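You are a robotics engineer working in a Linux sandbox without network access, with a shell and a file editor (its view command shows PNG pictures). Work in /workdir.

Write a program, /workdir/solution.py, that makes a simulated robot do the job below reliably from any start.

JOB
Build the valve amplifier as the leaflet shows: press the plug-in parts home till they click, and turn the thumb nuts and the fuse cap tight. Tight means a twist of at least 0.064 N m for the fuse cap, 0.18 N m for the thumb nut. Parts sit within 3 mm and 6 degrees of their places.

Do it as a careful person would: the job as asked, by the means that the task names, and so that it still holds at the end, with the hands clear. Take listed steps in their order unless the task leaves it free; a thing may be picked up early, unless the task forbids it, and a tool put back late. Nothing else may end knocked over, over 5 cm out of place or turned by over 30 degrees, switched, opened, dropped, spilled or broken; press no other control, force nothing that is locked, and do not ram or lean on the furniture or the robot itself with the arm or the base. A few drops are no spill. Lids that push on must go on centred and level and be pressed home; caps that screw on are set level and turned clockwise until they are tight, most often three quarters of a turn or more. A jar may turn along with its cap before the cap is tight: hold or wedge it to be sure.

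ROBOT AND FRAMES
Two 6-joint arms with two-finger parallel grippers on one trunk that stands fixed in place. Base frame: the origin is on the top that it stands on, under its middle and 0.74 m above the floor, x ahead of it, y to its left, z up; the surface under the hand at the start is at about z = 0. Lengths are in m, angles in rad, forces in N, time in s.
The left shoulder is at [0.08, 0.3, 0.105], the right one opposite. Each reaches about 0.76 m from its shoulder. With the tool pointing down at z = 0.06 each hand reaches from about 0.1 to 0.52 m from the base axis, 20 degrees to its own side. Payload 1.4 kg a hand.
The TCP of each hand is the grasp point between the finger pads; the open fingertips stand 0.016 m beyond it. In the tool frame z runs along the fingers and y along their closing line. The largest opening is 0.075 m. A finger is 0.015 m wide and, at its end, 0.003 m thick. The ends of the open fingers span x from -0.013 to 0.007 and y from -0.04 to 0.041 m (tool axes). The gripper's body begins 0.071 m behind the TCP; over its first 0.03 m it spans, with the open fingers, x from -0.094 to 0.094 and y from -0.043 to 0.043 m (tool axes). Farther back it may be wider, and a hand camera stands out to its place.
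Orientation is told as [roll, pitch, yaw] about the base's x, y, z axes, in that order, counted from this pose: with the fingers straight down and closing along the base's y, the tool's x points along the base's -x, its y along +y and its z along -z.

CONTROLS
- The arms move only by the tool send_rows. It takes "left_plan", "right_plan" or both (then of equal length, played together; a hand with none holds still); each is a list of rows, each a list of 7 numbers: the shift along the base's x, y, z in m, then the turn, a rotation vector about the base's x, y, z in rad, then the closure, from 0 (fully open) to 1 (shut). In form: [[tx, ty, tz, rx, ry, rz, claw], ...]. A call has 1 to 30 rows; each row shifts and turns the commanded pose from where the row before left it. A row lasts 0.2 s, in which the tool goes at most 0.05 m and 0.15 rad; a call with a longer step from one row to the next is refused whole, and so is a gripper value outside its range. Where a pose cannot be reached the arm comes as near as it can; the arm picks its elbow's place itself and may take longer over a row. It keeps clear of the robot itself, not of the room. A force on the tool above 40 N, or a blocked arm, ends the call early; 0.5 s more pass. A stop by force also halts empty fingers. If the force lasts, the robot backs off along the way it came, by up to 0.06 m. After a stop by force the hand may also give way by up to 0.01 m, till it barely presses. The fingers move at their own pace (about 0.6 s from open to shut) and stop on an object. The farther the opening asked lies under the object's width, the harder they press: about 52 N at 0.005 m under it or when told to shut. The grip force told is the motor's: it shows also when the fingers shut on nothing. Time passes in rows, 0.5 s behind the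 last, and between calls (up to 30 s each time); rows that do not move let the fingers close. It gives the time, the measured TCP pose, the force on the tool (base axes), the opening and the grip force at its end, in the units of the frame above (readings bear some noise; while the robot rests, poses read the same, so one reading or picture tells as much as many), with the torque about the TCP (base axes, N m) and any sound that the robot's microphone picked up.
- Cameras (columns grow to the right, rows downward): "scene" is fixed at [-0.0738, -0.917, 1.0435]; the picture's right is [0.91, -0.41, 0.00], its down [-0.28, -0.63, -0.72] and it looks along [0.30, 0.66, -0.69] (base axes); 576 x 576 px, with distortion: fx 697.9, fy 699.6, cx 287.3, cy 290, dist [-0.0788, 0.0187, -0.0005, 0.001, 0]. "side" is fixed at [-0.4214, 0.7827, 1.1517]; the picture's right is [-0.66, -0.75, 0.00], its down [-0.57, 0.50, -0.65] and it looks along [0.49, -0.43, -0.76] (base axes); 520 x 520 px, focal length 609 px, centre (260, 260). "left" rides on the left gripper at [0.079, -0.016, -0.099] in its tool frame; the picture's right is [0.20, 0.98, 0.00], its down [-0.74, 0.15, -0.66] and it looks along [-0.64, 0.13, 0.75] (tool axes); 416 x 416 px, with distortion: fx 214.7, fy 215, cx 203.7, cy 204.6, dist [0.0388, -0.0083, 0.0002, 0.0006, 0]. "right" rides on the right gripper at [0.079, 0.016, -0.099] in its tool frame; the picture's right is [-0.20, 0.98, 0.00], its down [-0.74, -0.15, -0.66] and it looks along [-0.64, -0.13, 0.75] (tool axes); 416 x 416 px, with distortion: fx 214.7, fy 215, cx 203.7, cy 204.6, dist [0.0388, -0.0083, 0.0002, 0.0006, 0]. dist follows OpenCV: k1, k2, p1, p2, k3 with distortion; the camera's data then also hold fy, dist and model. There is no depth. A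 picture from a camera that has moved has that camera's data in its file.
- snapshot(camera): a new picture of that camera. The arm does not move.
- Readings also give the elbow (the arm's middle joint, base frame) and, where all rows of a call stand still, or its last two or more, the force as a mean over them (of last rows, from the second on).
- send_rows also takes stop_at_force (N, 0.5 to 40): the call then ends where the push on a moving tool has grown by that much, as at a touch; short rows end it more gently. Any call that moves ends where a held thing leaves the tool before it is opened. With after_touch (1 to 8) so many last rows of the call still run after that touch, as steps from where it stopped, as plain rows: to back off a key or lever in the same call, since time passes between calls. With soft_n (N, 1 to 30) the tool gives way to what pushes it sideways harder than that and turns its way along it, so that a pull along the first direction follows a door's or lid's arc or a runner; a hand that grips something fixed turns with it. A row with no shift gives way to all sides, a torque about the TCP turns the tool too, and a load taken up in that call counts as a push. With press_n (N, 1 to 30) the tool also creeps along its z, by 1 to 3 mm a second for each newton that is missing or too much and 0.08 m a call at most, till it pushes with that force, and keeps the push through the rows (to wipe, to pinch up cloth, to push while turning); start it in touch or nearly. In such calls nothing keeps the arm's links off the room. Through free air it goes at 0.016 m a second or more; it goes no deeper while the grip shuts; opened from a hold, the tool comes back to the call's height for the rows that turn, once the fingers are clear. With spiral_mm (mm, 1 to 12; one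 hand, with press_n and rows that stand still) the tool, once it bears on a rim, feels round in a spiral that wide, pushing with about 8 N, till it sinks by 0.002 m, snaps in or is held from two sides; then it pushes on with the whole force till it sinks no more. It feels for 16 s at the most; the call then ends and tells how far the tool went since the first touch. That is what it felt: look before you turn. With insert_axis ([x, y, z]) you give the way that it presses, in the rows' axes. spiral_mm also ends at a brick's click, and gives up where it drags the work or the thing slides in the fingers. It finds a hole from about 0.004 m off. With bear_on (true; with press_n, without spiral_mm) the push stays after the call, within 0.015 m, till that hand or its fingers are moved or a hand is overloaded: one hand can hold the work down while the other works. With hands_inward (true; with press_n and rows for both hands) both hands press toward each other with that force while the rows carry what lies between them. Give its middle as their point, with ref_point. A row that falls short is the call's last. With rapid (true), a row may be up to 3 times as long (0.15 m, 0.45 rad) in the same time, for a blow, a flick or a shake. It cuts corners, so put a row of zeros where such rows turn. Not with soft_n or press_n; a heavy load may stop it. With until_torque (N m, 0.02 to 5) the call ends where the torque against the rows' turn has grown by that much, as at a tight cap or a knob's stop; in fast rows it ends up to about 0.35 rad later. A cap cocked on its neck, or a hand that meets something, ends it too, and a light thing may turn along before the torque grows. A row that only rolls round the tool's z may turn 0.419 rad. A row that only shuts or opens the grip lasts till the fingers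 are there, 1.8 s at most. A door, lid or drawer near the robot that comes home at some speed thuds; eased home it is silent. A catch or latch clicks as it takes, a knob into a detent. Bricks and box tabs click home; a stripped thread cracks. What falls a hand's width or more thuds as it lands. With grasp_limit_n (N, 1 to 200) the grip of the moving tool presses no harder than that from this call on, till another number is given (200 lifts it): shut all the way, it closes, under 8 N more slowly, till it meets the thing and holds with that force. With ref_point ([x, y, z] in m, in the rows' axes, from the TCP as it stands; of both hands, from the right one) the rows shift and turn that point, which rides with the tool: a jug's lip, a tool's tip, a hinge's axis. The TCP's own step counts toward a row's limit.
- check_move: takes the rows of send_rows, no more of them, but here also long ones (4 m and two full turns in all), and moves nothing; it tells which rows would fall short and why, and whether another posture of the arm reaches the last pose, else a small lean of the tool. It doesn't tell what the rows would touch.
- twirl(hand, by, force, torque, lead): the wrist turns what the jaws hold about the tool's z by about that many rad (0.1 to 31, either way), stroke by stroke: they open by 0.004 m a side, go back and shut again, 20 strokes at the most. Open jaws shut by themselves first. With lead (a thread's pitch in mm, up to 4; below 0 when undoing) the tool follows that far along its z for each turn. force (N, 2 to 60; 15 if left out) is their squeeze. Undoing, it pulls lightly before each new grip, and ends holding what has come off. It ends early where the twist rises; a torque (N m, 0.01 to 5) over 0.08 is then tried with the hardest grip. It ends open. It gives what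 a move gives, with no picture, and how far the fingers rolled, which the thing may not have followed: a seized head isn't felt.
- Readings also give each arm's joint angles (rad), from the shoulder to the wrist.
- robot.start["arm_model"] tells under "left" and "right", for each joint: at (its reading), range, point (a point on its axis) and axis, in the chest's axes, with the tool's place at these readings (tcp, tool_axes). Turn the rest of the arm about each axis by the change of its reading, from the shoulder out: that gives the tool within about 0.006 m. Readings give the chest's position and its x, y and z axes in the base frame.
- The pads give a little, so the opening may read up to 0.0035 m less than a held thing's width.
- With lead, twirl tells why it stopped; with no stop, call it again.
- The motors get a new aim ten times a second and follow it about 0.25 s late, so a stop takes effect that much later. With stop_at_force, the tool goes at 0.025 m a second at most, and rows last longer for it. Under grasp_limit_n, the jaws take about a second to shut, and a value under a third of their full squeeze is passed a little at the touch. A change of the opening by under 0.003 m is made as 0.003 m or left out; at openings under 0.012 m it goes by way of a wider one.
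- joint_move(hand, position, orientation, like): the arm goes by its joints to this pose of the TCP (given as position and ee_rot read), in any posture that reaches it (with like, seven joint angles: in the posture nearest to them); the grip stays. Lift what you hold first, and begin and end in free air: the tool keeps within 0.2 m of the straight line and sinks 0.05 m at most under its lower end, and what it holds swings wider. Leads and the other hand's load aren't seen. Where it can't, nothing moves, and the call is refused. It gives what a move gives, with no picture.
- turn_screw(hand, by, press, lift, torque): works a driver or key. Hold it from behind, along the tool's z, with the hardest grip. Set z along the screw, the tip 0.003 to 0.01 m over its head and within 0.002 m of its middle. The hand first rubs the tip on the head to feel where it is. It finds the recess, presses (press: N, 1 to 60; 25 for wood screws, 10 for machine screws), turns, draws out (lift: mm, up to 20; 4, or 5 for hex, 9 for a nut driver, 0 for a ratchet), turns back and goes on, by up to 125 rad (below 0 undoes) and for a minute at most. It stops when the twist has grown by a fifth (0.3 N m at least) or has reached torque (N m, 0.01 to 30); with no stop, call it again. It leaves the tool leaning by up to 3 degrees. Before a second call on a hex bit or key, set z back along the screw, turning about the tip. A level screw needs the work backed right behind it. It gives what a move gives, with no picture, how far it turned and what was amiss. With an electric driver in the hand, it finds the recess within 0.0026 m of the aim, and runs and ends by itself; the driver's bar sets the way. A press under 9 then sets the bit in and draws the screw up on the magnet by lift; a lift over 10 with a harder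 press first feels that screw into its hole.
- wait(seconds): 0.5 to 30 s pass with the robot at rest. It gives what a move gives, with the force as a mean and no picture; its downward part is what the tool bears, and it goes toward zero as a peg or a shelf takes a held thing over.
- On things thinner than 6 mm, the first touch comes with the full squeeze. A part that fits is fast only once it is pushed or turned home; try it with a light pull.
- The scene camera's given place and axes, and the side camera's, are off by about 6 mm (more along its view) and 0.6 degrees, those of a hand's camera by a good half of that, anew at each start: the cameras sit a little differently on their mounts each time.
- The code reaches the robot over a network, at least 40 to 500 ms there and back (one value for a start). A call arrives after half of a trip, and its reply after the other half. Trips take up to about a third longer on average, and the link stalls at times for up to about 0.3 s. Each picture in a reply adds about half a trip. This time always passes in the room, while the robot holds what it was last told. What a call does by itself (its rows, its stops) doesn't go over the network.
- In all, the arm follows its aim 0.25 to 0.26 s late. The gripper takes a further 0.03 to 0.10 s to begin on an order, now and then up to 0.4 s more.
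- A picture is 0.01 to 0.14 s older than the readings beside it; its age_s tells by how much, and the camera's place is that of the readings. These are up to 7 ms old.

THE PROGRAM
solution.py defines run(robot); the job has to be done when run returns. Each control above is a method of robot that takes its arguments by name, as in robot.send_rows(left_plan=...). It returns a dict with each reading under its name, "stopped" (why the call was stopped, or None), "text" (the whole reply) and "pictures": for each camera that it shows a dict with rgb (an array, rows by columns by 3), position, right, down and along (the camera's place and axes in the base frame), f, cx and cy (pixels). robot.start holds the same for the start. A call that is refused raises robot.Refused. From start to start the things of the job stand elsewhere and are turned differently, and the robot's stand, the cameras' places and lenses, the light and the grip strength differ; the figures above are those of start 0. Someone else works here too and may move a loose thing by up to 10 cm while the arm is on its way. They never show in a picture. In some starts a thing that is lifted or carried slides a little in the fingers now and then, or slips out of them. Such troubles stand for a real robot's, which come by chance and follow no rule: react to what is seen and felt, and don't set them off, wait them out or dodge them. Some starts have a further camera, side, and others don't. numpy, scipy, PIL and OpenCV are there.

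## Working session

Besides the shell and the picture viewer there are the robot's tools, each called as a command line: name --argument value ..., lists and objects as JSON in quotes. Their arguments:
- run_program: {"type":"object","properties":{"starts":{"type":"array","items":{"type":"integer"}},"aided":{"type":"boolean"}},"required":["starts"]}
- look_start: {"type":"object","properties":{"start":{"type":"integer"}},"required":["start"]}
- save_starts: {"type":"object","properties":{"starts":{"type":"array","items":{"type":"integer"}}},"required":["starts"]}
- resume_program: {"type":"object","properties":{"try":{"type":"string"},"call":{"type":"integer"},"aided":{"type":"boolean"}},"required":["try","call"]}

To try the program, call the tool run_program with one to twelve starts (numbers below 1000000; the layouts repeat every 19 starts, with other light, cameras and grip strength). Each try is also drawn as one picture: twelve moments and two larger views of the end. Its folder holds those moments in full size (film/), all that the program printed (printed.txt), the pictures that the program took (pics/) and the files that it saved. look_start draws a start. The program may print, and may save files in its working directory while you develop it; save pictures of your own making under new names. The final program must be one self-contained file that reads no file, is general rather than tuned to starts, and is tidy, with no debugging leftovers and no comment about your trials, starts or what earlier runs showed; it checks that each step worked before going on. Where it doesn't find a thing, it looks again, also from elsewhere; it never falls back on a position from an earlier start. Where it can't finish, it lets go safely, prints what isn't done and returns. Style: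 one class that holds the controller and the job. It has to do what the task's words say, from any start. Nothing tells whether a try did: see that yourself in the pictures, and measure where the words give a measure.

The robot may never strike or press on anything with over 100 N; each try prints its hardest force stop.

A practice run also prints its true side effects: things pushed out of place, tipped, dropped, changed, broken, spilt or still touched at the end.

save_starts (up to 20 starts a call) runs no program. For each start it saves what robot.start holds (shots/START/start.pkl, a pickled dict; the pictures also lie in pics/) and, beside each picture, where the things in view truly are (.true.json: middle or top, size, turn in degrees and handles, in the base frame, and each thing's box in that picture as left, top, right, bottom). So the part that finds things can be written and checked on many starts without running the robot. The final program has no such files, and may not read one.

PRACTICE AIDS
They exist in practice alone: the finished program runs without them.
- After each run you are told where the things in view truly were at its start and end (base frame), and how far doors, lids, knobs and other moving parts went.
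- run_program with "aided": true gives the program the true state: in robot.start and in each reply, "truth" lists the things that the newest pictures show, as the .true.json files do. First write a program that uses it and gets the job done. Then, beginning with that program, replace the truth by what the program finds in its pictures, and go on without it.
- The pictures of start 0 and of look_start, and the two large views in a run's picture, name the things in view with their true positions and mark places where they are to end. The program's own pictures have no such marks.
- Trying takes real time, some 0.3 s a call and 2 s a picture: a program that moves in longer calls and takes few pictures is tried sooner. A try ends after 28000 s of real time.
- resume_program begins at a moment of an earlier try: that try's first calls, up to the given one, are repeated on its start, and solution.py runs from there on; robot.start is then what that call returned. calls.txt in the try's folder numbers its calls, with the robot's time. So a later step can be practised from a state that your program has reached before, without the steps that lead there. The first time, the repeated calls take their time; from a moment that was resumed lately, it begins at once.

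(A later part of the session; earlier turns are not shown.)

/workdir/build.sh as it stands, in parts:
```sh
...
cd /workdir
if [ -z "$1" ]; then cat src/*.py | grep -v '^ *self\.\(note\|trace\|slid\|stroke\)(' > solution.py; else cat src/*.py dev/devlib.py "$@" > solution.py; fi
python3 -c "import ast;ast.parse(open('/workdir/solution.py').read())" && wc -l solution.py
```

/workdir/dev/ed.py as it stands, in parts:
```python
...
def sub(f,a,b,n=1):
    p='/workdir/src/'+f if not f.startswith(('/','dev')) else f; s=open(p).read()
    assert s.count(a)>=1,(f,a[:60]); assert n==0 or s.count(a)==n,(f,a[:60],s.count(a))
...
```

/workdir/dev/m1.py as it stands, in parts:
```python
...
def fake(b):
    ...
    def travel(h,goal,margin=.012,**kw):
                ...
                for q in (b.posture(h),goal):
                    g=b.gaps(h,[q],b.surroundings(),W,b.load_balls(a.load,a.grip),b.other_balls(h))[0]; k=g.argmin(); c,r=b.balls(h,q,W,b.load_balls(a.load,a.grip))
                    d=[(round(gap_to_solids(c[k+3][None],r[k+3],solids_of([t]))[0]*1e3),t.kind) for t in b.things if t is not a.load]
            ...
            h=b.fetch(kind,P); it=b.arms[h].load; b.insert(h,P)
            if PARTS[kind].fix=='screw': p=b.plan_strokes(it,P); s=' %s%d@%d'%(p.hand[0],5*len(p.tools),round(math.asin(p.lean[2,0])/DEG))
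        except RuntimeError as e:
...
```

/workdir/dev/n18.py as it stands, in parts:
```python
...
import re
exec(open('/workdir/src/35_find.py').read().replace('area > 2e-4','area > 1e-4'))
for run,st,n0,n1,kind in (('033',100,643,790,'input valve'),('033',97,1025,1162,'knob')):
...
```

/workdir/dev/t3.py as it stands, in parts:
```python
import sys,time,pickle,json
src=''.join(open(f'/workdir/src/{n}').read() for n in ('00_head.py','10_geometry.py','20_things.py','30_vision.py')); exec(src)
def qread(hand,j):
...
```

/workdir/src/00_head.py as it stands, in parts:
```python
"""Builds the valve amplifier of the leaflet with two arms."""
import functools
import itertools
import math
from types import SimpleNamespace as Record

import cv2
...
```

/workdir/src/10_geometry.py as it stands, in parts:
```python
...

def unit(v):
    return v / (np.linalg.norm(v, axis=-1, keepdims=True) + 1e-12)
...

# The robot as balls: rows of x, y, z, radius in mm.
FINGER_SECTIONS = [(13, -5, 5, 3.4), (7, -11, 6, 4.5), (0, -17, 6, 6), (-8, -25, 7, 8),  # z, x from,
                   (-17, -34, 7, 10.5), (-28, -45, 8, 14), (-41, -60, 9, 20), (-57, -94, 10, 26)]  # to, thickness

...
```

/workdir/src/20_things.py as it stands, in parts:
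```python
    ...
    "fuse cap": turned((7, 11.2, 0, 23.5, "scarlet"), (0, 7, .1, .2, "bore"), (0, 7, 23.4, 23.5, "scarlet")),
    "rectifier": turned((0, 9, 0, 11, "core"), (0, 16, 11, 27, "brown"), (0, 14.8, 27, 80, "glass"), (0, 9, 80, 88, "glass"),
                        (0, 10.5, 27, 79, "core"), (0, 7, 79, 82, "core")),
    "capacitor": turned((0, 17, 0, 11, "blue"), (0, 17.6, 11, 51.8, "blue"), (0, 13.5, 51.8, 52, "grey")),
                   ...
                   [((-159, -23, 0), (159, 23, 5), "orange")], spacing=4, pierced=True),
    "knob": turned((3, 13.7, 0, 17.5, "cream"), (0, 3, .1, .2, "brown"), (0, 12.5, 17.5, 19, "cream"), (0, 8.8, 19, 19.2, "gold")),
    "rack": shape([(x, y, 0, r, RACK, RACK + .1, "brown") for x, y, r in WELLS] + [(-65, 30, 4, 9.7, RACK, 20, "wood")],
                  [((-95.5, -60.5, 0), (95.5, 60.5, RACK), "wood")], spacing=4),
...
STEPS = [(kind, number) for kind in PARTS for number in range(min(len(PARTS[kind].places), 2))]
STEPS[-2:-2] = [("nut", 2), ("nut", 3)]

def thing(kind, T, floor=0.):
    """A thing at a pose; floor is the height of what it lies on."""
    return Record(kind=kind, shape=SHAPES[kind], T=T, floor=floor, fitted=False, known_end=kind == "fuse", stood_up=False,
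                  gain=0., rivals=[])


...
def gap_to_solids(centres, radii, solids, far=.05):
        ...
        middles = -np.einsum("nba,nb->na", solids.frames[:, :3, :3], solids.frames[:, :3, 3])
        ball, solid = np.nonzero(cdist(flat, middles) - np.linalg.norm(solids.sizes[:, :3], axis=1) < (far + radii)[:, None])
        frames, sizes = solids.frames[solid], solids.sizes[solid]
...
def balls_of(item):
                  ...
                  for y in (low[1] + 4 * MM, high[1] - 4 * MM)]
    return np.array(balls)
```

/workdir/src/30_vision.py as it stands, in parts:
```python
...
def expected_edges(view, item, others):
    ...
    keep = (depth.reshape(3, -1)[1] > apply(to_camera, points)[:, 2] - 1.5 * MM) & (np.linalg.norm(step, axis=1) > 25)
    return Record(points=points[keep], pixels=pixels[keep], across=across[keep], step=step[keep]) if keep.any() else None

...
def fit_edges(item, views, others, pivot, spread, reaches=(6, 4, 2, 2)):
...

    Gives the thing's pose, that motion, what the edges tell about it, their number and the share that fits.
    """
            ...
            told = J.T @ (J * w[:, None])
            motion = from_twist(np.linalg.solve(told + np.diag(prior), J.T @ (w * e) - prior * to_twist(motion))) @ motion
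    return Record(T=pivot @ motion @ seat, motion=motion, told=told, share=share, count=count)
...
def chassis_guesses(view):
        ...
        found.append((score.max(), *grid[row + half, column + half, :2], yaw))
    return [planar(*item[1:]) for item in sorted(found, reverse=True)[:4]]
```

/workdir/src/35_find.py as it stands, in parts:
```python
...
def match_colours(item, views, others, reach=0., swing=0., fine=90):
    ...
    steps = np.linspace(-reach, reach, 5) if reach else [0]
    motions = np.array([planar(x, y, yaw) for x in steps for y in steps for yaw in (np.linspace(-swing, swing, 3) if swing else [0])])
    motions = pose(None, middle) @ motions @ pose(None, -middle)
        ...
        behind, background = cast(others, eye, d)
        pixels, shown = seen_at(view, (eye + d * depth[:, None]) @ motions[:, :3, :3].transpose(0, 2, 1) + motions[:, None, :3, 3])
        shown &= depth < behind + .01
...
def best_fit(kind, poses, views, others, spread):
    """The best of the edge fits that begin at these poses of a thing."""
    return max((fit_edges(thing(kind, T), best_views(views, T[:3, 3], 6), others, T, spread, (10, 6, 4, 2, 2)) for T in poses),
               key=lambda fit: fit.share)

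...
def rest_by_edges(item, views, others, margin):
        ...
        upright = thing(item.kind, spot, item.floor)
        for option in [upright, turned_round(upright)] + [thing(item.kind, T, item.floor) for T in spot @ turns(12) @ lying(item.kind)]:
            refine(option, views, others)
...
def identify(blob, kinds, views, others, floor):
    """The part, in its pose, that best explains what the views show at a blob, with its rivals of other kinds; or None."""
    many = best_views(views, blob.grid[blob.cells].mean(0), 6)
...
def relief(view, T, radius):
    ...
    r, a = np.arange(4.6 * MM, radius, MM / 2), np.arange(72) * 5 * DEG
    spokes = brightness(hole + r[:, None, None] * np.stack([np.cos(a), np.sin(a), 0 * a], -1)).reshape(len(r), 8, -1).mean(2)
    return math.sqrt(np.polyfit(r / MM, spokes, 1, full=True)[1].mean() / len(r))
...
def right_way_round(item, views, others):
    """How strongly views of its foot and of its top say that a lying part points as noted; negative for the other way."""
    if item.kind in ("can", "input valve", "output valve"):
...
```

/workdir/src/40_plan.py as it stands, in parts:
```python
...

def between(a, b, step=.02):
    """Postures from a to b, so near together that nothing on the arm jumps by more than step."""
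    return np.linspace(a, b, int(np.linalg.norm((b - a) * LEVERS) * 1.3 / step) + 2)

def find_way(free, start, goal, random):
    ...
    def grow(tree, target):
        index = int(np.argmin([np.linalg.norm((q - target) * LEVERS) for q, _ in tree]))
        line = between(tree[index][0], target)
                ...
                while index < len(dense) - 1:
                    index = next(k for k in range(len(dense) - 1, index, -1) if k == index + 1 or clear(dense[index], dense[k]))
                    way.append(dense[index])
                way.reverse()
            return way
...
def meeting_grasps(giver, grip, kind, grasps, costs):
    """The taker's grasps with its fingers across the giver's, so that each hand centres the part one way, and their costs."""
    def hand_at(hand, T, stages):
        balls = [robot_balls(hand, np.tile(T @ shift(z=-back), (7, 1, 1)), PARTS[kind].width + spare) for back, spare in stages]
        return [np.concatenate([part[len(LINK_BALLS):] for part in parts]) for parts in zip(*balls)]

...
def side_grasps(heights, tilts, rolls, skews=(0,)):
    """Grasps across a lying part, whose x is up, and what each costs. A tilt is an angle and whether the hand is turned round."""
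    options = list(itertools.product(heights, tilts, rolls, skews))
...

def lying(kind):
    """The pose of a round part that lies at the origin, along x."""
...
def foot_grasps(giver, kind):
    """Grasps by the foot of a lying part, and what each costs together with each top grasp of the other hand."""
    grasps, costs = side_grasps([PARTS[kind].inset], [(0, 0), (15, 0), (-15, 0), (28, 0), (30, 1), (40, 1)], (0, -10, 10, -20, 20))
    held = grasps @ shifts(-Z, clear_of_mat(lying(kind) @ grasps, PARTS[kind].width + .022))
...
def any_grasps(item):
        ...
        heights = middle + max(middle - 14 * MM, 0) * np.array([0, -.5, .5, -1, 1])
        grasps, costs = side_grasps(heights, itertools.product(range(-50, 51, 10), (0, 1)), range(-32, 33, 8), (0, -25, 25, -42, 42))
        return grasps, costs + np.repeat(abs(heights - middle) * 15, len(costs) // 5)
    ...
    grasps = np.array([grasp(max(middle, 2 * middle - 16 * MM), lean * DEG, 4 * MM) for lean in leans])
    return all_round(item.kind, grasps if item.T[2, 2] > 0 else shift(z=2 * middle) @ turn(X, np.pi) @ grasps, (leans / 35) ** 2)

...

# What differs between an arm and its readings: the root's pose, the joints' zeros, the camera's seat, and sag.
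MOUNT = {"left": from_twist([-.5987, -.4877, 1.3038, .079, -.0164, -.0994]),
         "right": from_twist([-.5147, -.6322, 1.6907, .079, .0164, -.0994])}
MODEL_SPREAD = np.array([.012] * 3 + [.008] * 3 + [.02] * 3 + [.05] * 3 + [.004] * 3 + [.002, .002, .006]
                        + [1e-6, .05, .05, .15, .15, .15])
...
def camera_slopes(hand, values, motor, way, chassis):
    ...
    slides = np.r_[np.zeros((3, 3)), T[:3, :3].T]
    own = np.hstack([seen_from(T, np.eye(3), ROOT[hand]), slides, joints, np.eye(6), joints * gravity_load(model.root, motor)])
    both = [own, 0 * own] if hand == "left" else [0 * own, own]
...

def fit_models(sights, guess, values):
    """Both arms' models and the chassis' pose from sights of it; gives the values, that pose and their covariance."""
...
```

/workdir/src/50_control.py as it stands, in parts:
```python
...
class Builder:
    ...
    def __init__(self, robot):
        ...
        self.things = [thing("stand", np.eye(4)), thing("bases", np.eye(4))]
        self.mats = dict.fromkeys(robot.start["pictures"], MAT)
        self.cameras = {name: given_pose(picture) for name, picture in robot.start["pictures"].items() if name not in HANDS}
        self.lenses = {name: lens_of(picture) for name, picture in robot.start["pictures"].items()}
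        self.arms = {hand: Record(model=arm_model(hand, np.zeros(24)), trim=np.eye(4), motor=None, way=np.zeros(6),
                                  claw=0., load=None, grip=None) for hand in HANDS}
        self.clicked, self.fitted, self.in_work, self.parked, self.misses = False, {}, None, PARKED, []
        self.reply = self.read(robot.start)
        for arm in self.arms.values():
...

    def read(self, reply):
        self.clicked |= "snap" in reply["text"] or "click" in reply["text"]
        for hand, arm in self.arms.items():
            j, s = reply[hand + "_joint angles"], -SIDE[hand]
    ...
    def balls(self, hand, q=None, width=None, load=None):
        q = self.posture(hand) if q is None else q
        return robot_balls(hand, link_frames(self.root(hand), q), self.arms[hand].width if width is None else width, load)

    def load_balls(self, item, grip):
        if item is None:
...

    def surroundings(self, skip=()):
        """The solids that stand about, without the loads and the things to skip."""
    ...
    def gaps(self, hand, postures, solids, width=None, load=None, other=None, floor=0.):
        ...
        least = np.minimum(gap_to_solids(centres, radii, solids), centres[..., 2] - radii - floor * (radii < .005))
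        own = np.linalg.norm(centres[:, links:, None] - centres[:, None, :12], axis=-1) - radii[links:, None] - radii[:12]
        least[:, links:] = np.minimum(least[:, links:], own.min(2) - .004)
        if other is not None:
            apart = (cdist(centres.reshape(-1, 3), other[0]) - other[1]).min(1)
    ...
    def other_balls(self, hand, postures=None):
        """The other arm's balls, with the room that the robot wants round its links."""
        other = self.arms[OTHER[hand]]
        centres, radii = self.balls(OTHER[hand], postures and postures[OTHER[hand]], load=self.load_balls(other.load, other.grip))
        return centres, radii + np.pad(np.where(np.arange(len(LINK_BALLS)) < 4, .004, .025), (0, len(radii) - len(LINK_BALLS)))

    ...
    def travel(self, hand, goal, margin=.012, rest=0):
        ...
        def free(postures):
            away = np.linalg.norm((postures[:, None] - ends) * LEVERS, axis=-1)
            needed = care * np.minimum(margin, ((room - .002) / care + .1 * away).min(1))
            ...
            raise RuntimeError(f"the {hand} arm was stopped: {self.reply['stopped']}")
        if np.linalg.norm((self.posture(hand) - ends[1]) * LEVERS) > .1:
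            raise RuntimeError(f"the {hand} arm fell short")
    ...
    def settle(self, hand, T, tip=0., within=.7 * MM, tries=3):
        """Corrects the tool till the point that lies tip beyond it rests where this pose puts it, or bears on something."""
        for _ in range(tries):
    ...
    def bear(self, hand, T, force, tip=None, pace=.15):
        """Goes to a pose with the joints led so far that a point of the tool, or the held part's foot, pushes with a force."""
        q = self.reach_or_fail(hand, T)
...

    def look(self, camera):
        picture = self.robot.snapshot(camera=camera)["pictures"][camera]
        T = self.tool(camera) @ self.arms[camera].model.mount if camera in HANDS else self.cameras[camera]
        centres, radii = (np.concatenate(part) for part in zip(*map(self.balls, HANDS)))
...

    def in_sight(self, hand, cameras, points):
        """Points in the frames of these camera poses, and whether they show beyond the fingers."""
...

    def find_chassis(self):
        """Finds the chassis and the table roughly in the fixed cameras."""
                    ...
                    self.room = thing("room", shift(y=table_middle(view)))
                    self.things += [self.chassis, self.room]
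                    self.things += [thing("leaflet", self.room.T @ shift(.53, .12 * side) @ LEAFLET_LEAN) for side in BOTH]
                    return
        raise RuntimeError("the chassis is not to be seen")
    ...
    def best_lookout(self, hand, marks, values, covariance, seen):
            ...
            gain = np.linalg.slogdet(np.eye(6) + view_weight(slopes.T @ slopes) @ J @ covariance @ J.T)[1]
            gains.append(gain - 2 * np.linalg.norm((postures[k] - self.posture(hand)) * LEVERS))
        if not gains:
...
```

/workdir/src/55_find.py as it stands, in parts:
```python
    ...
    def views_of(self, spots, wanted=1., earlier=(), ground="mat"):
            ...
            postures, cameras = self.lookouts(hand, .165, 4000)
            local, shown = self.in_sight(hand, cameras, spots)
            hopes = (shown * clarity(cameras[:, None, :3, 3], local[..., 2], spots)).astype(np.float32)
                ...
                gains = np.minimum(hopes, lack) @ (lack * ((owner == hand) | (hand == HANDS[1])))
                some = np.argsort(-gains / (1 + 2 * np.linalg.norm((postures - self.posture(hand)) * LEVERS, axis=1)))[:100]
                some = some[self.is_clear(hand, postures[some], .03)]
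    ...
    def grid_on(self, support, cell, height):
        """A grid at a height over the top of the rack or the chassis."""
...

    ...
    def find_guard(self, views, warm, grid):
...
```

```bash
cd /workdir && cp -r src /tmp/src_036pre && cp /tmp/o1 /tmp/o1_pre && cp /tmp/o2 /tmp/o2_pre && cat > /tmp/e1.py <<'E'
exec(open('/workdir/dev/ed.py').read())
sub('00_head.py','"""Builds the valve amplifier of the leaflet with two arms."""','''"""Builds the valve amplifier of the leaflet with two arms.

Each arm is first calibrated on views of the chassis, and the mat is looked over for the parts. Then the parts are
fitted in the leaflet's order: taken, passed to the other hand where they lie, felt into their places, and pressed
till they click or turned till they are tight. Poses are 4 x 4 matrices in the base frame, in metres and radians.
"""''')
f='10_geometry.py'
sub(f,'''FINGER_SECTIONS = [(13, -5, 5, 3.4), (7, -11, 6, 4.5), (0, -17, 6, 6), (-8, -25, 7, 8),  # z, x from,
                   (-17, -34, 7, 10.5), (-28, -45, 8, 14), (-41, -60, 9, 20), (-57, -94, 10, 26)]  # to, thickness''',
'''FINGER_SECTIONS = [     # z, from x, to x, thickness
    (13, -5, 5, 3.4), (7, -11, 6, 4.5), (0, -17, 6, 6), (-8, -25, 7, 8),
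    (-17, -34, 7, 10.5), (-28, -45, 8, 14), (-41, -60, 9, 20), (-57, -94, 10, 26)]''')
sub(f,'# The robot as balls: rows of x, y, z, radius in mm.','# The robot is modelled as balls: rows of x, y, z and radius, written in mm.')
f='20_things.py'
sub(f,'''    "rectifier": turned((0, 9, 0, 11, "core"), (0, 16, 11, 27, "brown"), (0, 14.8, 27, 80, "glass"), (0, 9, 80, 88, "glass"),
                        (0, 10.5, 27, 79, "core"), (0, 7, 79, 82, "core")),''','''    "rectifier": turned((0, 9, 0, 11, "core"), (0, 16, 11, 27, "brown"), (0, 14.8, 27, 80, "glass"),
                        (0, 9, 80, 88, "glass"), (0, 10.5, 27, 79, "core"), (0, 7, 79, 82, "core")),''')
sub(f,'(0, 12.5, 17.5, 19, "cream"), (0, 8.8, 19, 19.2, "gold")),','(0, 12.5, 17.5, 19, "cream"),\n                   (0, 8.8, 19, 19.2, "gold")),')
sub(f,'''known_end=kind == "fuse", stood_up=False,
                  gain=0., rivals=[])''','''known_end=kind == "fuse",
                  stood_up=False, gain=0., rivals=[])''')
sub(f,'''    """A thing at a pose; floor is the height of what it lies on."""''','''    """A thing at a pose; floor is the height of what it lies on.

    Gain tells how well it explains the pictures, and rivals are things of other kinds that would also explain them.
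    """''')
sub(f,'''        ball, solid = np.nonzero(cdist(flat, middles) - np.linalg.norm(solids.sizes[:, :3], axis=1) < (far + radii)[:, None])''',
'''        rough = cdist(flat, middles) - np.linalg.norm(solids.sizes[:, :3], axis=1)
        ball, solid = np.nonzero(rough < (far + radii)[:, None])''')
sub(f,'''    return np.array(balls)
''','''    return np.array(balls)


def load_balls(item, grip):
    """The balls of a held part in the tool's frame, or None for an empty hand."""
    if item is None:
        return None
    balls = balls_of(item)
    return np.c_[apply(grip, balls[:, :3]), balls[:, 3]]
''')
sub(f,'STEPS[-2:-2] = [("nut", 2), ("nut", 3)]','STEPS[-2:-2] = [("nut", 2), ("nut", 3)]                                # the guard\'s nuts come before the knobs')
f='30_vision.py'
sub(f,'''    return Record(points=points[keep], pixels=pixels[keep], across=across[keep], step=step[keep]) if keep.any() else None''',
'''    if not keep.any():
        return None
    return Record(points=points[keep], pixels=pixels[keep], across=across[keep], step=step[keep])''')
sub(f,'''            motion = from_twist(np.linalg.solve(told + np.diag(prior), J.T @ (w * e) - prior * to_twist(motion))) @ motion''',
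'''            step = np.linalg.solve(told + np.diag(prior), J.T @ (w * e) - prior * to_twist(motion))
            motion = from_twist(step) @ motion''')
sub(f,"Gives the thing's pose, that motion, what the edges tell about it, their number and the share that fits.","Gives the thing's pose, what the edges tell about that motion, their number and the share that fits.")
sub(f,'''    return [planar(*item[1:]) for item in sorted(found, reverse=True)[:4]]
''','''    return [planar(*item[1:]) for item in sorted(found, reverse=True)[:4]]
''')
f='35_find.py'
sub(f,'''    motions = np.array([planar(x, y, yaw) for x in steps for y in steps for yaw in (np.linspace(-swing, swing, 3) if swing else [0])])''',
'''    yaws = np.linspace(-swing, swing, 3) if swing else [0]
    motions = np.array([planar(*motion) for motion in itertools.product(steps, steps, yaws)])''')
sub(f,'''        pixels, shown = seen_at(view, (eye + d * depth[:, None]) @ motions[:, :3, :3].transpose(0, 2, 1) + motions[:, None, :3, 3])''',
'''        pixels, shown = seen_at(view, apply_each(motions, eye + d * depth[:, None]))''')
sub('10_geometry.py','''def unit(v):''','''def apply_each(poses, points):
    return points @ poses[:, :3, :3].transpose(0, 2, 1) + poses[:, None, :3, 3]


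def unit(v):''')
sub('60_handle.py','''centres = balls[:, :3] @ poses[:, :3, :3].transpose(0, 2, 1) + poses[:, None, :3, 3]''','''centres = apply_each(poses, balls[:, :3])''')
sub(f,'''    return max((fit_edges(thing(kind, T), best_views(views, T[:3, 3], 6), others, T, spread, (10, 6, 4, 2, 2)) for T in poses),
               key=lambda fit: fit.share)''','''    fits = [fit_edges(thing(kind, T), best_views(views, T[:3, 3], 6), others, T, spread, (10, 6, 4, 2, 2))
            for T in poses]
    return max(fits, key=lambda fit: fit.share)''')
sub(f,'''        for option in [upright, turned_round(upright)] + [thing(item.kind, T, item.floor) for T in spot @ turns(12) @ lying(item.kind)]:''',
'''        fallen = [thing(item.kind, T, item.floor) for T in spot @ turns(12) @ lying(item.kind)]
        for option in [upright, turned_round(upright)] + fallen:''')
sub(f,'"""The part, in its pose, that best explains what the views show at a blob, with its rivals of other kinds; or None."""','"""The part, in its pose, that best explains what the views show at a blob, with its rivals; or None."""')
sub(f,'''    spokes = brightness(hole + r[:, None, None] * np.stack([np.cos(a), np.sin(a), 0 * a], -1)).reshape(len(r), 8, -1).mean(2)''',
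'''    rings = hole + r[:, None, None] * np.stack([np.cos(a), np.sin(a), 0 * a], -1)
    spokes = brightness(rings).reshape(len(r), 8, -1).mean(2)''')
sub(f,'"""How strongly views of its foot and of its top say that a lying part points as noted; negative for the other way."""','"""How strongly views of its foot and its top say that a lying part points as noted; below 0, the other way."""')
f='40_plan.py'
sub(f,'''                    index = next(k for k in range(len(dense) - 1, index, -1) if k == index + 1 or clear(dense[index], dense[k]))
''','''                    index = next(k for k in range(len(dense) - 1, index, -1)
                                 if k == index + 1 or clear(dense[index], dense[k]))
''')
sub(f,'''"""The taker's grasps with its fingers across the giver's, so that each hand centres the part one way, and their costs."""''','''"""The taker's grasps and their costs. Its fingers cross the giver's, so each hand centres the part one way."""''')
sub(f,'''        balls = [robot_balls(hand, np.tile(T @ shift(z=-back), (7, 1, 1)), PARTS[kind].width + spare) for back, spare in stages]''',
'''        balls = [robot_balls(hand, np.tile(T @ shift(z=-back), (7, 1, 1)), PARTS[kind].width + spare)
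                 for back, spare in stages]''')
between(f,'''    """Grasps across a lying part, whose x is up''','def lying(','''    """Grasps across a lying part, whose x is up, and what each costs; angles in degrees.

    A tilt is an angle and whether the hand is turned round.
    """
    grasps, costs = [], []
    for height, (tilt, back), roll, skew in itertools.product(heights, tilts, rolls, skews):
        across = shift(z=height) @ turn(X, skew * DEG) @ turn(Z, roll * DEG)
        grasps.append(across @ grasp(0, (90 + tilt) * DEG) @ turn(Z, np.pi * back))
        costs.append((tilt / 50) ** 2 + (roll / 20) ** 2 + (skew / 18) ** 2)
    return np.array(grasps), np.array(costs)


''')
sub(f,'''    grasps, costs = side_grasps([PARTS[kind].inset], [(0, 0), (15, 0), (-15, 0), (28, 0), (30, 1), (40, 1)], (0, -10, 10, -20, 20))''',
'''    tilts = [(0, 0), (15, 0), (-15, 0), (28, 0), (30, 1), (40, 1)]
    grasps, costs = side_grasps([PARTS[kind].inset], tilts, (0, -10, 10, -20, 20))''')
sub(f,'''        grasps, costs = side_grasps(heights, itertools.product(range(-50, 51, 10), (0, 1)), range(-32, 33, 8), (0, -25, 25, -42, 42))''',
'''        tilts = itertools.product(range(-50, 51, 10), (0, 1))
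        grasps, costs = side_grasps(heights, tilts, range(-32, 33, 8), (0, -25, 25, -42, 42))''')
sub(f,'''    return all_round(item.kind, grasps if item.T[2, 2] > 0 else shift(z=2 * middle) @ turn(X, np.pi) @ grasps, (leans / 35) ** 2)''',
'''    if item.T[2, 2] <= 0:
        grasps = shift(z=2 * middle) @ turn(X, np.pi) @ grasps
    return all_round(item.kind, grasps, (leans / 35) ** 2)''')
sub(f,'''    own = np.hstack([seen_from(T, np.eye(3), ROOT[hand]), slides, joints, np.eye(6), joints * gravity_load(model.root, motor)])''',
'''    sag = joints * gravity_load(model.root, motor)
    own = np.hstack([seen_from(T, np.eye(3), ROOT[hand]), slides, joints, np.eye(6), sag])''')
sub(f,'''def fit_models(''','''def in_sight(cameras, points):
    """Points in the frames of these poses of a hand's camera, and whether they show beyond the fingers."""
    local = (points.reshape(-1, 3) - cameras[:, None, :3, 3]) @ cameras[:, :3, :3]
    local = local.reshape(len(cameras), *points.shape)
    u, v = np.moveaxis(local[..., :2] / np.maximum(local[..., 2:], 1e-3), -1, 0)
    return local, (abs(u) < .85) & (v > -.85) & ((v < -.15) | ((u > -.25) & (u < .15) & (v < .3)))


def fit_models(''')
sub(f,'''def between(a, b, step=.02):''','''def joint_distance(a, b):
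    """Roughly how far the hand goes between postures."""
    return np.linalg.norm((a - b) * LEVERS, axis=-1)


def between(a, b, step=.02):''')
sub(f,'int(np.linalg.norm((b - a) * LEVERS) * 1.3 / step)','int(joint_distance(a, b) * 1.3 / step)')
sub(f,'[np.linalg.norm((q - target) * LEVERS) for q, _ in tree]','[joint_distance(q, target) for q, _ in tree]')
sub(f,'''# What differs between an arm and its readings: the root's pose, the joints' zeros, the camera's seat, and sag.
MOUNT = {"left": from_twist([-.5987, -.4877, 1.3038, .079, -.0164, -.0994]),
         "right": from_twist([-.5147, -.6322, 1.6907, .079, .0164, -.0994])}
''','''MOUNT = {"left": from_twist([-.5987, -.4877, 1.3038, .079, -.0164, -.0994]),     # the cameras in the tools' frames
         "right": from_twist([-.5147, -.6322, 1.6907, .079, .0164, -.0994])}
# What differs between an arm and its readings: the root's pose, the joints' zeros, the camera's seat, and sag.
''')
f='50_control.py'
between(f,'    def in_sight(','    def find_chassis','')
between(f,'    def load_balls(','    def surroundings','')
for g in ('50_control.py','55_find.py','60_handle.py'):
    p='/workdir/src/'+g; s=open(p).read().replace('self.in_sight(hand, ','in_sight(').replace('self.load_balls(','load_balls('); open(p,'w').write(s)
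sub(f,'''        self.mats = dict.fromkeys(robot.start["pictures"], MAT)
        self.cameras = {name: given_pose(picture) for name, picture in robot.start["pictures"].items() if name not in HANDS}
        self.lenses = {name: lens_of(picture) for name, picture in robot.start["pictures"].items()}
''','''        pictures = robot.start["pictures"]
        self.mats = dict.fromkeys(pictures, MAT)
        self.cameras = {name: given_pose(picture) for name, picture in pictures.items() if name not in HANDS}
        self.lenses = {name: lens_of(picture) for name, picture in pictures.items()}
''')
sub(f,'''        self.clicked, self.fitted, self.in_work, self.parked, self.misses = False, {}, None, PARKED, []
''','''        self.chassis = self.room = None
        self.fitted = {}            # the part in each place
        self.in_work = None         # the part that the hands are at
        self.misses = []            # grasps that have failed
        self.parked = PARKED        # where the idle arm waits
        self.clicked = False
''')
sub(f,'''    def read(self, reply):
''','''    def read(self, reply):
        """Takes the arms' readings, and any click, from a reply of the robot."""
''')
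sub(f,'''        return robot_balls(hand, link_frames(self.root(hand), q), self.arms[hand].width if width is None else width, load)''',
'''        width = self.arms[hand].width if width is None else width
        return robot_balls(hand, link_frames(self.root(hand), q), width, load)''')
sub(f,'''        own = np.linalg.norm(centres[:, links:, None] - centres[:, None, :12], axis=-1) - radii[links:, None] - radii[:12]
''','''        own = np.linalg.norm(centres[:, links:, None] - centres[:, None, :12], axis=-1)
        own = own - radii[links:, None] - radii[:12]
''')
sub(f,'''        other = self.arms[OTHER[hand]]
        centres, radii = self.balls(OTHER[hand], postures and postures[OTHER[hand]], load=load_balls(other.load, other.grip))
        return centres, radii + np.pad(np.where(np.arange(len(LINK_BALLS)) < 4, .004, .025), (0, len(radii) - len(LINK_BALLS)))''',
'''        other, arm, links = OTHER[hand], self.arms[OTHER[hand]], len(LINK_BALLS)
        centres, radii = self.balls(other, postures and postures[other], load=load_balls(arm.load, arm.grip))
        return centres, radii + np.pad(np.where(np.arange(links) < 4, .004, .025), (0, len(radii) - links))''')
sub(f,'"""Corrects the tool till the point that lies tip beyond it rests where this pose puts it, or bears on something."""','"""Corrects the tool till the point tip beyond it rests where this pose puts it, or bears on something."""')
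sub(f,'''"""Goes to a pose with the joints led so far that a point of the tool, or the held part's foot, pushes with a force."""''','''"""Goes to a pose with the joints led so far that tip, or the held part's foot, pushes with a force."""''')
sub(f,'''                    self.things += [self.chassis, self.room]
                    self.things += [thing("leaflet", self.room.T @ shift(.53, .12 * side) @ LEAFLET_LEAN) for side in BOTH]
''','''                    # Till the leaflet is found, the arms shun all of the table's far side.
                    far_side = [thing("leaflet", self.room.T @ shift(.53, .12 * side) @ LEAFLET_LEAN) for side in BOTH]
                    self.things += [self.chassis, self.room] + far_side
''')
sub(f,'away = np.linalg.norm((postures[:, None] - ends) * LEVERS, axis=-1)','away = joint_distance(postures[:, None], ends)')
sub(f,'if np.linalg.norm((self.posture(hand) - ends[1]) * LEVERS) > .1:','if joint_distance(self.posture(hand), ends[1]) > .1:')
sub(f,'2 * np.linalg.norm((postures[k] - self.posture(hand)) * LEVERS))','2 * joint_distance(postures[k], self.posture(hand)))')
sub(f,'''    def look(self, camera):
''','''    def look(self, camera):
        """A new view: the picture with its lens, its pose, what the robot leaves open of it, and the mat's tint."""
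''')
f='55_find.py'
sub(f,'np.linalg.norm((postures - self.posture(hand)) * LEVERS, axis=1)','joint_distance(postures, self.posture(hand))')
sub(f,'''        return self.mat_grid(cell, TOPS[support.kind][0] + height, 0, support.T[:3, 3], np.linalg.norm(support.shape.half[:2]))''',
'''        radius = np.linalg.norm(support.shape.half[:2])
        return self.mat_grid(cell, TOPS[support.kind][0] + height, 0, support.T[:3, 3], radius)''')
sub(f,'''            others = [item for item in self.about(None) if np.linalg.norm(centre(item) - at) < np.linalg.norm(item.shape.half) + .15]''',
'''            others = [item for item in self.about(None)
                      if np.linalg.norm(centre(item) - at) < np.linalg.norm(item.shape.half) + .15]''')
sub(f,'''                    waiting += blobs(blob.cells & (gap_to_solids(blob.grid, 0, solids_of([item])) > .004), blob.grid, least)''',
'''                    left_over = blob.cells & (gap_to_solids(blob.grid, 0, solids_of([item])) > .004)
                    waiting += blobs(left_over, blob.grid, least)''')
sub(f,'''            worth = shown.all(1) * (np.minimum(to @ T[:3, 2], .7) + .2) * (to[:, 2] > .5) / np.maximum(local[..., 2].mean(1), .13)''',
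'''            facing = (np.minimum(to @ T[:3, 2], .7) + .2) * (to[:, 2] > .5)
            worth = shown.all(1) * facing / np.maximum(local[..., 2].mean(1), .13)''')
sub(f,'np.linalg.norm((postures[k] - self.posture(hand)) * LEVERS)','joint_distance(postures[k], self.posture(hand))')
sub(f,'''                item.T = fit_edges(item, views, others, pose(None, centre(item)), [0, 0, .1, .004, .004, .001], (5, 3, 2)).T''',
'''                spread = [0, 0, .1, .004, .004, .001]
                item.T = fit_edges(item, views, others, pose(None, centre(item)), spread, (5, 3, 2)).T''')
f='60_handle.py'
sub(f,'''        rates[some] = np.where(gaps.min(-1) > -.003 * slack, crowding + 2 * np.maximum(1 - room[some] / .25, 0) ** 2, np.inf)''',
'''        strain = 2 * np.maximum(1 - room[some] / .25, 0) ** 2
        rates[some] = np.where(gaps.min(-1) > -.003 * slack, crowding + strain, np.inf)''')
sub(f,'"""The best way to take a thing from where it is, unlike those that failed: its cost, the grasp and the opening."""','"""The best way to take a thing, unlike those that failed: its cost, the grasp and the opening."""')
sub(f,'''            fair = np.nonzero((back < .0135) & (width * np.sqrt(1 - skew ** 2) > PARTS[item.kind].width + .034 * skew + .002))[0]''',
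'''            spans = width * np.sqrt(1 - skew ** 2) > PARTS[item.kind].width + .034 * skew + .002
            fair = np.nonzero((back < .0135) & spans)[0]''')
sub(f,'''                        best = Record(hand=hand, cost=totals.min(), held=held[some[totals.argmin()]], width=width, lift=lift)''',
'''                        k = some[totals.argmin()]
                        best = Record(hand=hand, cost=totals.min(), held=held[k], width=width, lift=lift)''')
sub(f,'"""What speaks against fitting a part with these poses of the tool, which are given for the part at height zero."""','"""What speaks against fitting a part with these poses of the tool, given for the part at height zero."""')
sub(f,'''        lines = shifts(Z, heights) @ tools[..., None, :, :]
        return self.rate_lines(hand, lines.reshape(-1, 5, 4, 4), spec.width + .012, slack=slack).reshape(tools.shape[:-2])''',
'''        lines = shifts(Z, heights) @ tools.reshape(-1, 1, 4, 4)
        return self.rate_lines(hand, lines, spec.width + .012, slack=slack).reshape(tools.shape[:-2])''')
sub(f,'''        grip = along(grip[:3, 2] * flat, apply(grip, pinched * Z) * flat, grip[:3, 0] * (flat if item.kind == "guard" else 1))
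        arm.load, arm.grip, arm.taken = item, *[grip @ shift(z=-pinched)] * 2''','''        side = grip[:3, 0] * (flat if item.kind == "guard" else 1)
        arm.load = item
        arm.grip = arm.taken = along(grip[:3, 2] * flat, apply(grip, pinched * Z) * flat, side) @ shift(z=-pinched)''')
sub('50_control.py','claw=0., load=None, grip=None) for hand in HANDS}','claw=0., load=None, grip=None, taken=None) for hand in HANDS}')
sub(f,'"""Measures how the part sits in the fingers, and objects if it has slid or swung in them. Glass shows too faintly."""','"""Measures how the part sits in the fingers, and objects if it has slid or swung. Glass shows too faintly."""')
sub(f,'''            return fit_edges(start, [view], self.about(item), pads, [.01, swing, .01, slide, .0007, slide], (8, 5, 3, 2))''',
'''            spread = [.01, swing, .01, slide, .0007, slide]
            return fit_edges(start, [view], self.about(item), pads, spread, (8, 5, 3, 2))''')
sub(f,'''"""The giver's posture and the taker's grasp for passing a part on in the air, rather over the mat than the work."""''','''"""The giver's posture and the taker's grasp for passing a part on in the air, best not over the work."""''')
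sub(f,'''            if self.clearance(giver, give, solids, width, load).min() > .025 < self.clearance(taker, take, solids).min():''',
'''            if min(*self.clearance(giver, give, solids, width, load), *self.clearance(taker, take, solids)) > .025:''')
sub(f,'far = np.linalg.norm((q - self.posture(giver)) * LEVERS, axis=1)','far = joint_distance(q, self.posture(giver))')
sub(f,'''                    cost = rates.min() + 20 * (.06 - room[k]) + (self.plan_route(thing(kind, poses[k]), fits).cost if fits else 0)''',
'''                    onward = self.plan_route(thing(kind, poses[k]), fits).cost if fits else 0
                    cost = rates.min() + 20 * (.06 - room[k]) + onward''')
sub(f,'"""Puts the held part on the mat as it rests best; where the grasp does not allow that, tipped as little as can be."""','"""Puts the held part on the mat as it rests best, or as nearly so as the grasp allows."""')
sub(f,'"""Moves a part to a spot from which it gets to its place; a short one that has fallen over is stood up on the way."""','"""Moves a part to a spot from which it gets to its place; a short one that has fallen over is stood up."""')
sub(f,'''            self.parked = {hand: (ASIDE if slack and self.is_clear(hand, [ASIDE[hand]], .03) else PARKED)[hand] for hand in HANDS}
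            plan = min((self.plan_pick(hand, item, *any_grasps(item), slack) for hand in HANDS), key=lambda plan: plan.cost)
''','''            self.parked = {hand: ASIDE[hand] if slack and self.is_clear(hand, [ASIDE[hand]], .03) else PARKED[hand]
                           for hand in HANDS}
            plans = [self.plan_pick(hand, item, *any_grasps(item), slack) for hand in HANDS]
            plan = min(plans, key=lambda plan: plan.cost)
''')
sub(f,'''                if not self.pick_up(item, plan):
                    return None
                if fallen:
                    self.hand_over(plan.hand, *top_grasps(item.kind))
                    item.stood_up = True
                return self.set_down(OTHER[plan.hand] if fallen else plan.hand, fits)
''','''                if self.pick_up(item, plan):
                    if fallen:
                        self.hand_over(plan.hand, *top_grasps(item.kind))
                        item.stood_up = True
                    self.set_down(OTHER[plan.hand] if fallen else plan.hand, fits)
                return
''')
sub(f,'''        for slack in (False, True):
            fits = {hand: costs + self.rate_place(hand, kind, place @ spins(kind)[:, None] @ grasps, slack).min(0) for hand in HANDS}''',
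'''        tools = place @ spins(kind)[:, None] @ grasps
        for slack in (False, True):
            fits = {hand: costs + self.rate_place(hand, kind, tools, slack).min(0) for hand in HANDS}''')
sub(f,'''            plan, item = min(((self.plan_route(item, fits), item) for item in self.loose(kind)), key=lambda pair: pair[0].cost)''',
'''            routes = [(self.plan_route(item, fits), item) for item in self.loose(kind)]
            plan, item = min(routes, key=lambda route: route[0].cost)''')
sub(f,'''    def hand_over(self, giver, grasps, costs):
''','''    def hand_over(self, giver, grasps, costs):
        """Passes the held part to the other hand, which takes it with one of these grasps."""
''')
f='70_fit.py'
sub(f,'    # ------------------------------------------------------------ fitting','\n    # ------------------------------------------------------------ fitting')
sub(f,'"""Takes the held part to hover over its place, turned so that the hand has room all the way down; whim varies that turn."""','"""Takes the held part over its place, turned so that the hand has room on the way down; whim varies that."""')
sub(f,'''"""Bears down ever harder with the point tip beyond the TCP, till something clicks; T is the tool's pose at no height."""''','''"""Bears down ever harder with the tool's point tip till something clicks; T is its pose at any height."""''')
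sub(f,'''                self.press(hand, self.aim_at(hand, place), (12, 18, 23, 28, 32, 36), inverse(self.tool(hand)) @ item.T[:, 3])''',
'''                self.press(hand, self.aim_at(hand, place), (12, 18, 23, 28, 32, 36), arm.grip[:, 3])''')
sub(f,'''        tools = (place @ turns()[:, None] @ np.array([grasp(spec.seat + top, lean, .016) for lean in leans])).reshape(-1, 4, 4)
        width = .5 * spec.width
        rates = [self.rate_lines(hand, shifts(Z, (-.004, .02)) @ tools[:, None], width, [item]) + np.tile(4 * abs(leans), 24) for hand in HANDS]''',
'''        grasps = np.array([grasp(spec.seat + top, lean, .016) for lean in leans])
        tools, width = (place @ turns(24)[:, None] @ grasps).reshape(-1, 4, 4), .5 * spec.width
        lines = shifts(Z, (-.004, .02)) @ tools[:, None]
        rates = [self.rate_lines(hand, lines, width, [item]) + np.tile(4 * abs(leans), 24) for hand in HANDS]''')
sub(f,'''            rates = self.rate_lines(hand, shifts(Z, (spec.seat, spec.seat + .008)) @ tools[:, None], spec.width + .012, [item])''',
'''            lines = shifts(Z, (spec.seat, spec.seat + .008)) @ tools[:, None]
            rates = self.rate_lines(hand, lines, spec.width + .012, [item])''')
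sub(f,'hand=hand, tools=tools[some], lean=held)','hand=hand, tools=tools[some])')
sub(f,'(5 * len(plan.tools), tw(plan.lean))','5 * len(plan.tools)')
sub(f,'"""Turns the hand through these poses; tells whether it met the twist asked for, which may show as slipping fingers."""','"""Turns the hand through these poses; tells whether it met the twist asked for."""')
sub('80_job.py','    # ------------------------------------------------------------ the job','\n    # ------------------------------------------------------------ the job')
sub('80_job.py','''    def run(self):
''','''    def run(self):
        """Does the job, and leaves the hands empty and clear of the work."""
''')
E
python3 /tmp/e1.py; grep -n 'turns(' src/*.py | cut -c1-140; grep -n "load_balls\|in_sight\|\.lean\|\.motion" dev/m1.py dev/mock.py dev/devlib.py dev/xlib.py dev/x14.py dev/x15.py dev/n19.py dev/n20.py| cut -c1-110;  grep -n '.\{121,\}' src/*.py | grep -v 'self\.note' | cut -c1-170; head -c 300 src/20_things.py | head -5; tail -c 200 src/10_geometry.py | cat -A | tail -5
```

```text
src/35_find.py:204:        fallen = [thing(item.kind, T, item.floor) for T in spot @ turns(12) @ lying(item.kind)]
src/40_plan.py:78:def turns(count=24):
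src/40_plan.py:88:    return turns(2 if kind == "guard" else count)
src/70_fit.py:149:        tools, width = (place @ turns(24)[:, None] @ grasps).reshape(-1, 4, 4), .5 * spec.width
src/70_fit.py:174:            tools = place @ turns(72)[::-1] @ held
dev/m1.py:18:                    g=b.gaps(h,[q],b.surroundings(),W,b.load_balls(a.load,a.grip),b.other_balls(h
dev/m1.py:30:            if PARTS[kind].fix=='screw': p=b.plan_strokes(it,P); s=' %s%d@%d'%(p.hand[0],5*len(p.
dev/devlib.py:65:    log('  ', what, kind, tw(fit.motion), '%.2f' % fit.share, fit.count)
dev/xlib.py:34:    f=fit_edges(it,[v],b.about(it),it.T,[0,0,0,.005,.005,.001],(10,6,3,2)); log('fit',it.kind,t
dev/xlib.py:42:    f=fit_edges(a.load,[v],b.about(a.load),T,[.01,.03,0,.002,.001,.001],(8,5,3,2)); log('in han
dev/x15.py:18:                if joint_margin(q-a.model.zero)>.05 and b.clearance(hand,[q],b.surroundings(),No
src/55_find.py:219:                    options.append((worth[k] + 2 - joint_distance(postures[k], self.posture(hand)), (hand, postures[k])))

# ---------------------------------------------------------------- the things

COLOURS = dict(  # of the ends or the top, and of the sides
    mat=[(65, 90, 105)] * 2, plate=[(160, 150, 130)] * 2, red=[(95, 30, 25), (60, 22, 26)],
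3]$
    on_tool = tool[:, :3] @ np.swapaxes(frames[..., 6, :3, :3], -1, -2) + frames[..., 6, None, :3, 3]$
    return np.concatenate([on_links, on_tool], -2), np.r_[LINK_BALLS[:, 4] * MM, tool[:, 3]]$
$
$
```

```bash
cd /workdir && cat > /tmp/e2.py <<'E'
exec(open('/workdir/dev/ed.py').read())
sub('55_find.py','''                    options.append((worth[k] + 2 - joint_distance(postures[k], self.posture(hand)), (hand, postures[k])))''',
'''                    far = joint_distance(postures[k], self.posture(hand))
                    options.append((worth[k] + 2 - far, (hand, postures[k])))''')
sub('40_plan.py','def turns(count=24):','def turns(count):')
sub('dev/m1.py','b.load_balls(','load_balls(',0)
sub('dev/m1.py',"s=' %s%d@%d'%(p.hand[0],5*len(p.tools),round(math.asin(p.lean[2,0])/DEG))","s=' %s%d@0'%(p.hand[0],5*len(p.tools))")
sub('dev/x15.py','b.load_balls(','load_balls(',0) if 'b.load_balls(' in open('dev/x15.py').read() else 0
sub('/workdir/build.sh',"(' > solution.py; else","(' | sed 's/motion=motion, //' > solution.py; else")
import glob,re
for p in sorted(glob.glob('src/*.py')):
    s=open(p).read().strip('\n')+'\n'
    name=p[4:6]
    s={'00':'','55':'\n','60':'\n','70':'\n','80':'\n'}.get(name,'\n\n')+s
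    open(p,'w').write(s)
E
python3 /tmp/e2.py; cat build.sh; ./build.sh dev/xlib.py dev/x14.py && (D=1 timeout 570 dev/m1.sh $(seq 0 18)) | cut -c1-200 > /tmp/new.txt; cat /tmp/o1_pre /tmp/o2_pre | sort -n | cut -c1-200 | sed 's/cpu [0-9]*//; s/@-*[0-9]*//' > /tmp/old.txt; sed 's/cpu [0-9]*//; s/@-*[0-9]*//' /tmp/new.txt | diff - /tmp/old.txt && echo same
```

```text
#!/bin/bash
# usage: build.sh [experiment files]; without any, the final program (development hooks taken out)
cd /workdir
if [ -z "$1" ]; then cat src/*.py | grep -v '^ *self\.\(note\|trace\|slid\|stroke\)(' | sed 's/motion=motion, //' > solution.py; else cat src/*.py dev/devlib.py "$@" > solution.py; fi
python3 -c "import ast;ast.parse(open('/workdir/solution.py').read())" && wc -l solution.py
2622 solution.py
same
```

```bash
cd /workdir && ls runs | tail -3 && ./build.sh dev/xlib.py dev/x14.py && cp -r src /tmp/src_036 && tail -5 solution.py && df -h /workdir | tail -1
```

```text
034_start121
034_start122
035_start122
2622 solution.py
    if first: b.checkpoint('survey')
    return V
Dev.do_step=do_step; Dev.survey=survey
def job(b): b.run(); print('fitted',len(b.fitted))
def run(robot): guarded(Dev(robot), job)
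/dev/vda        252G   19G   63G  23% /
```

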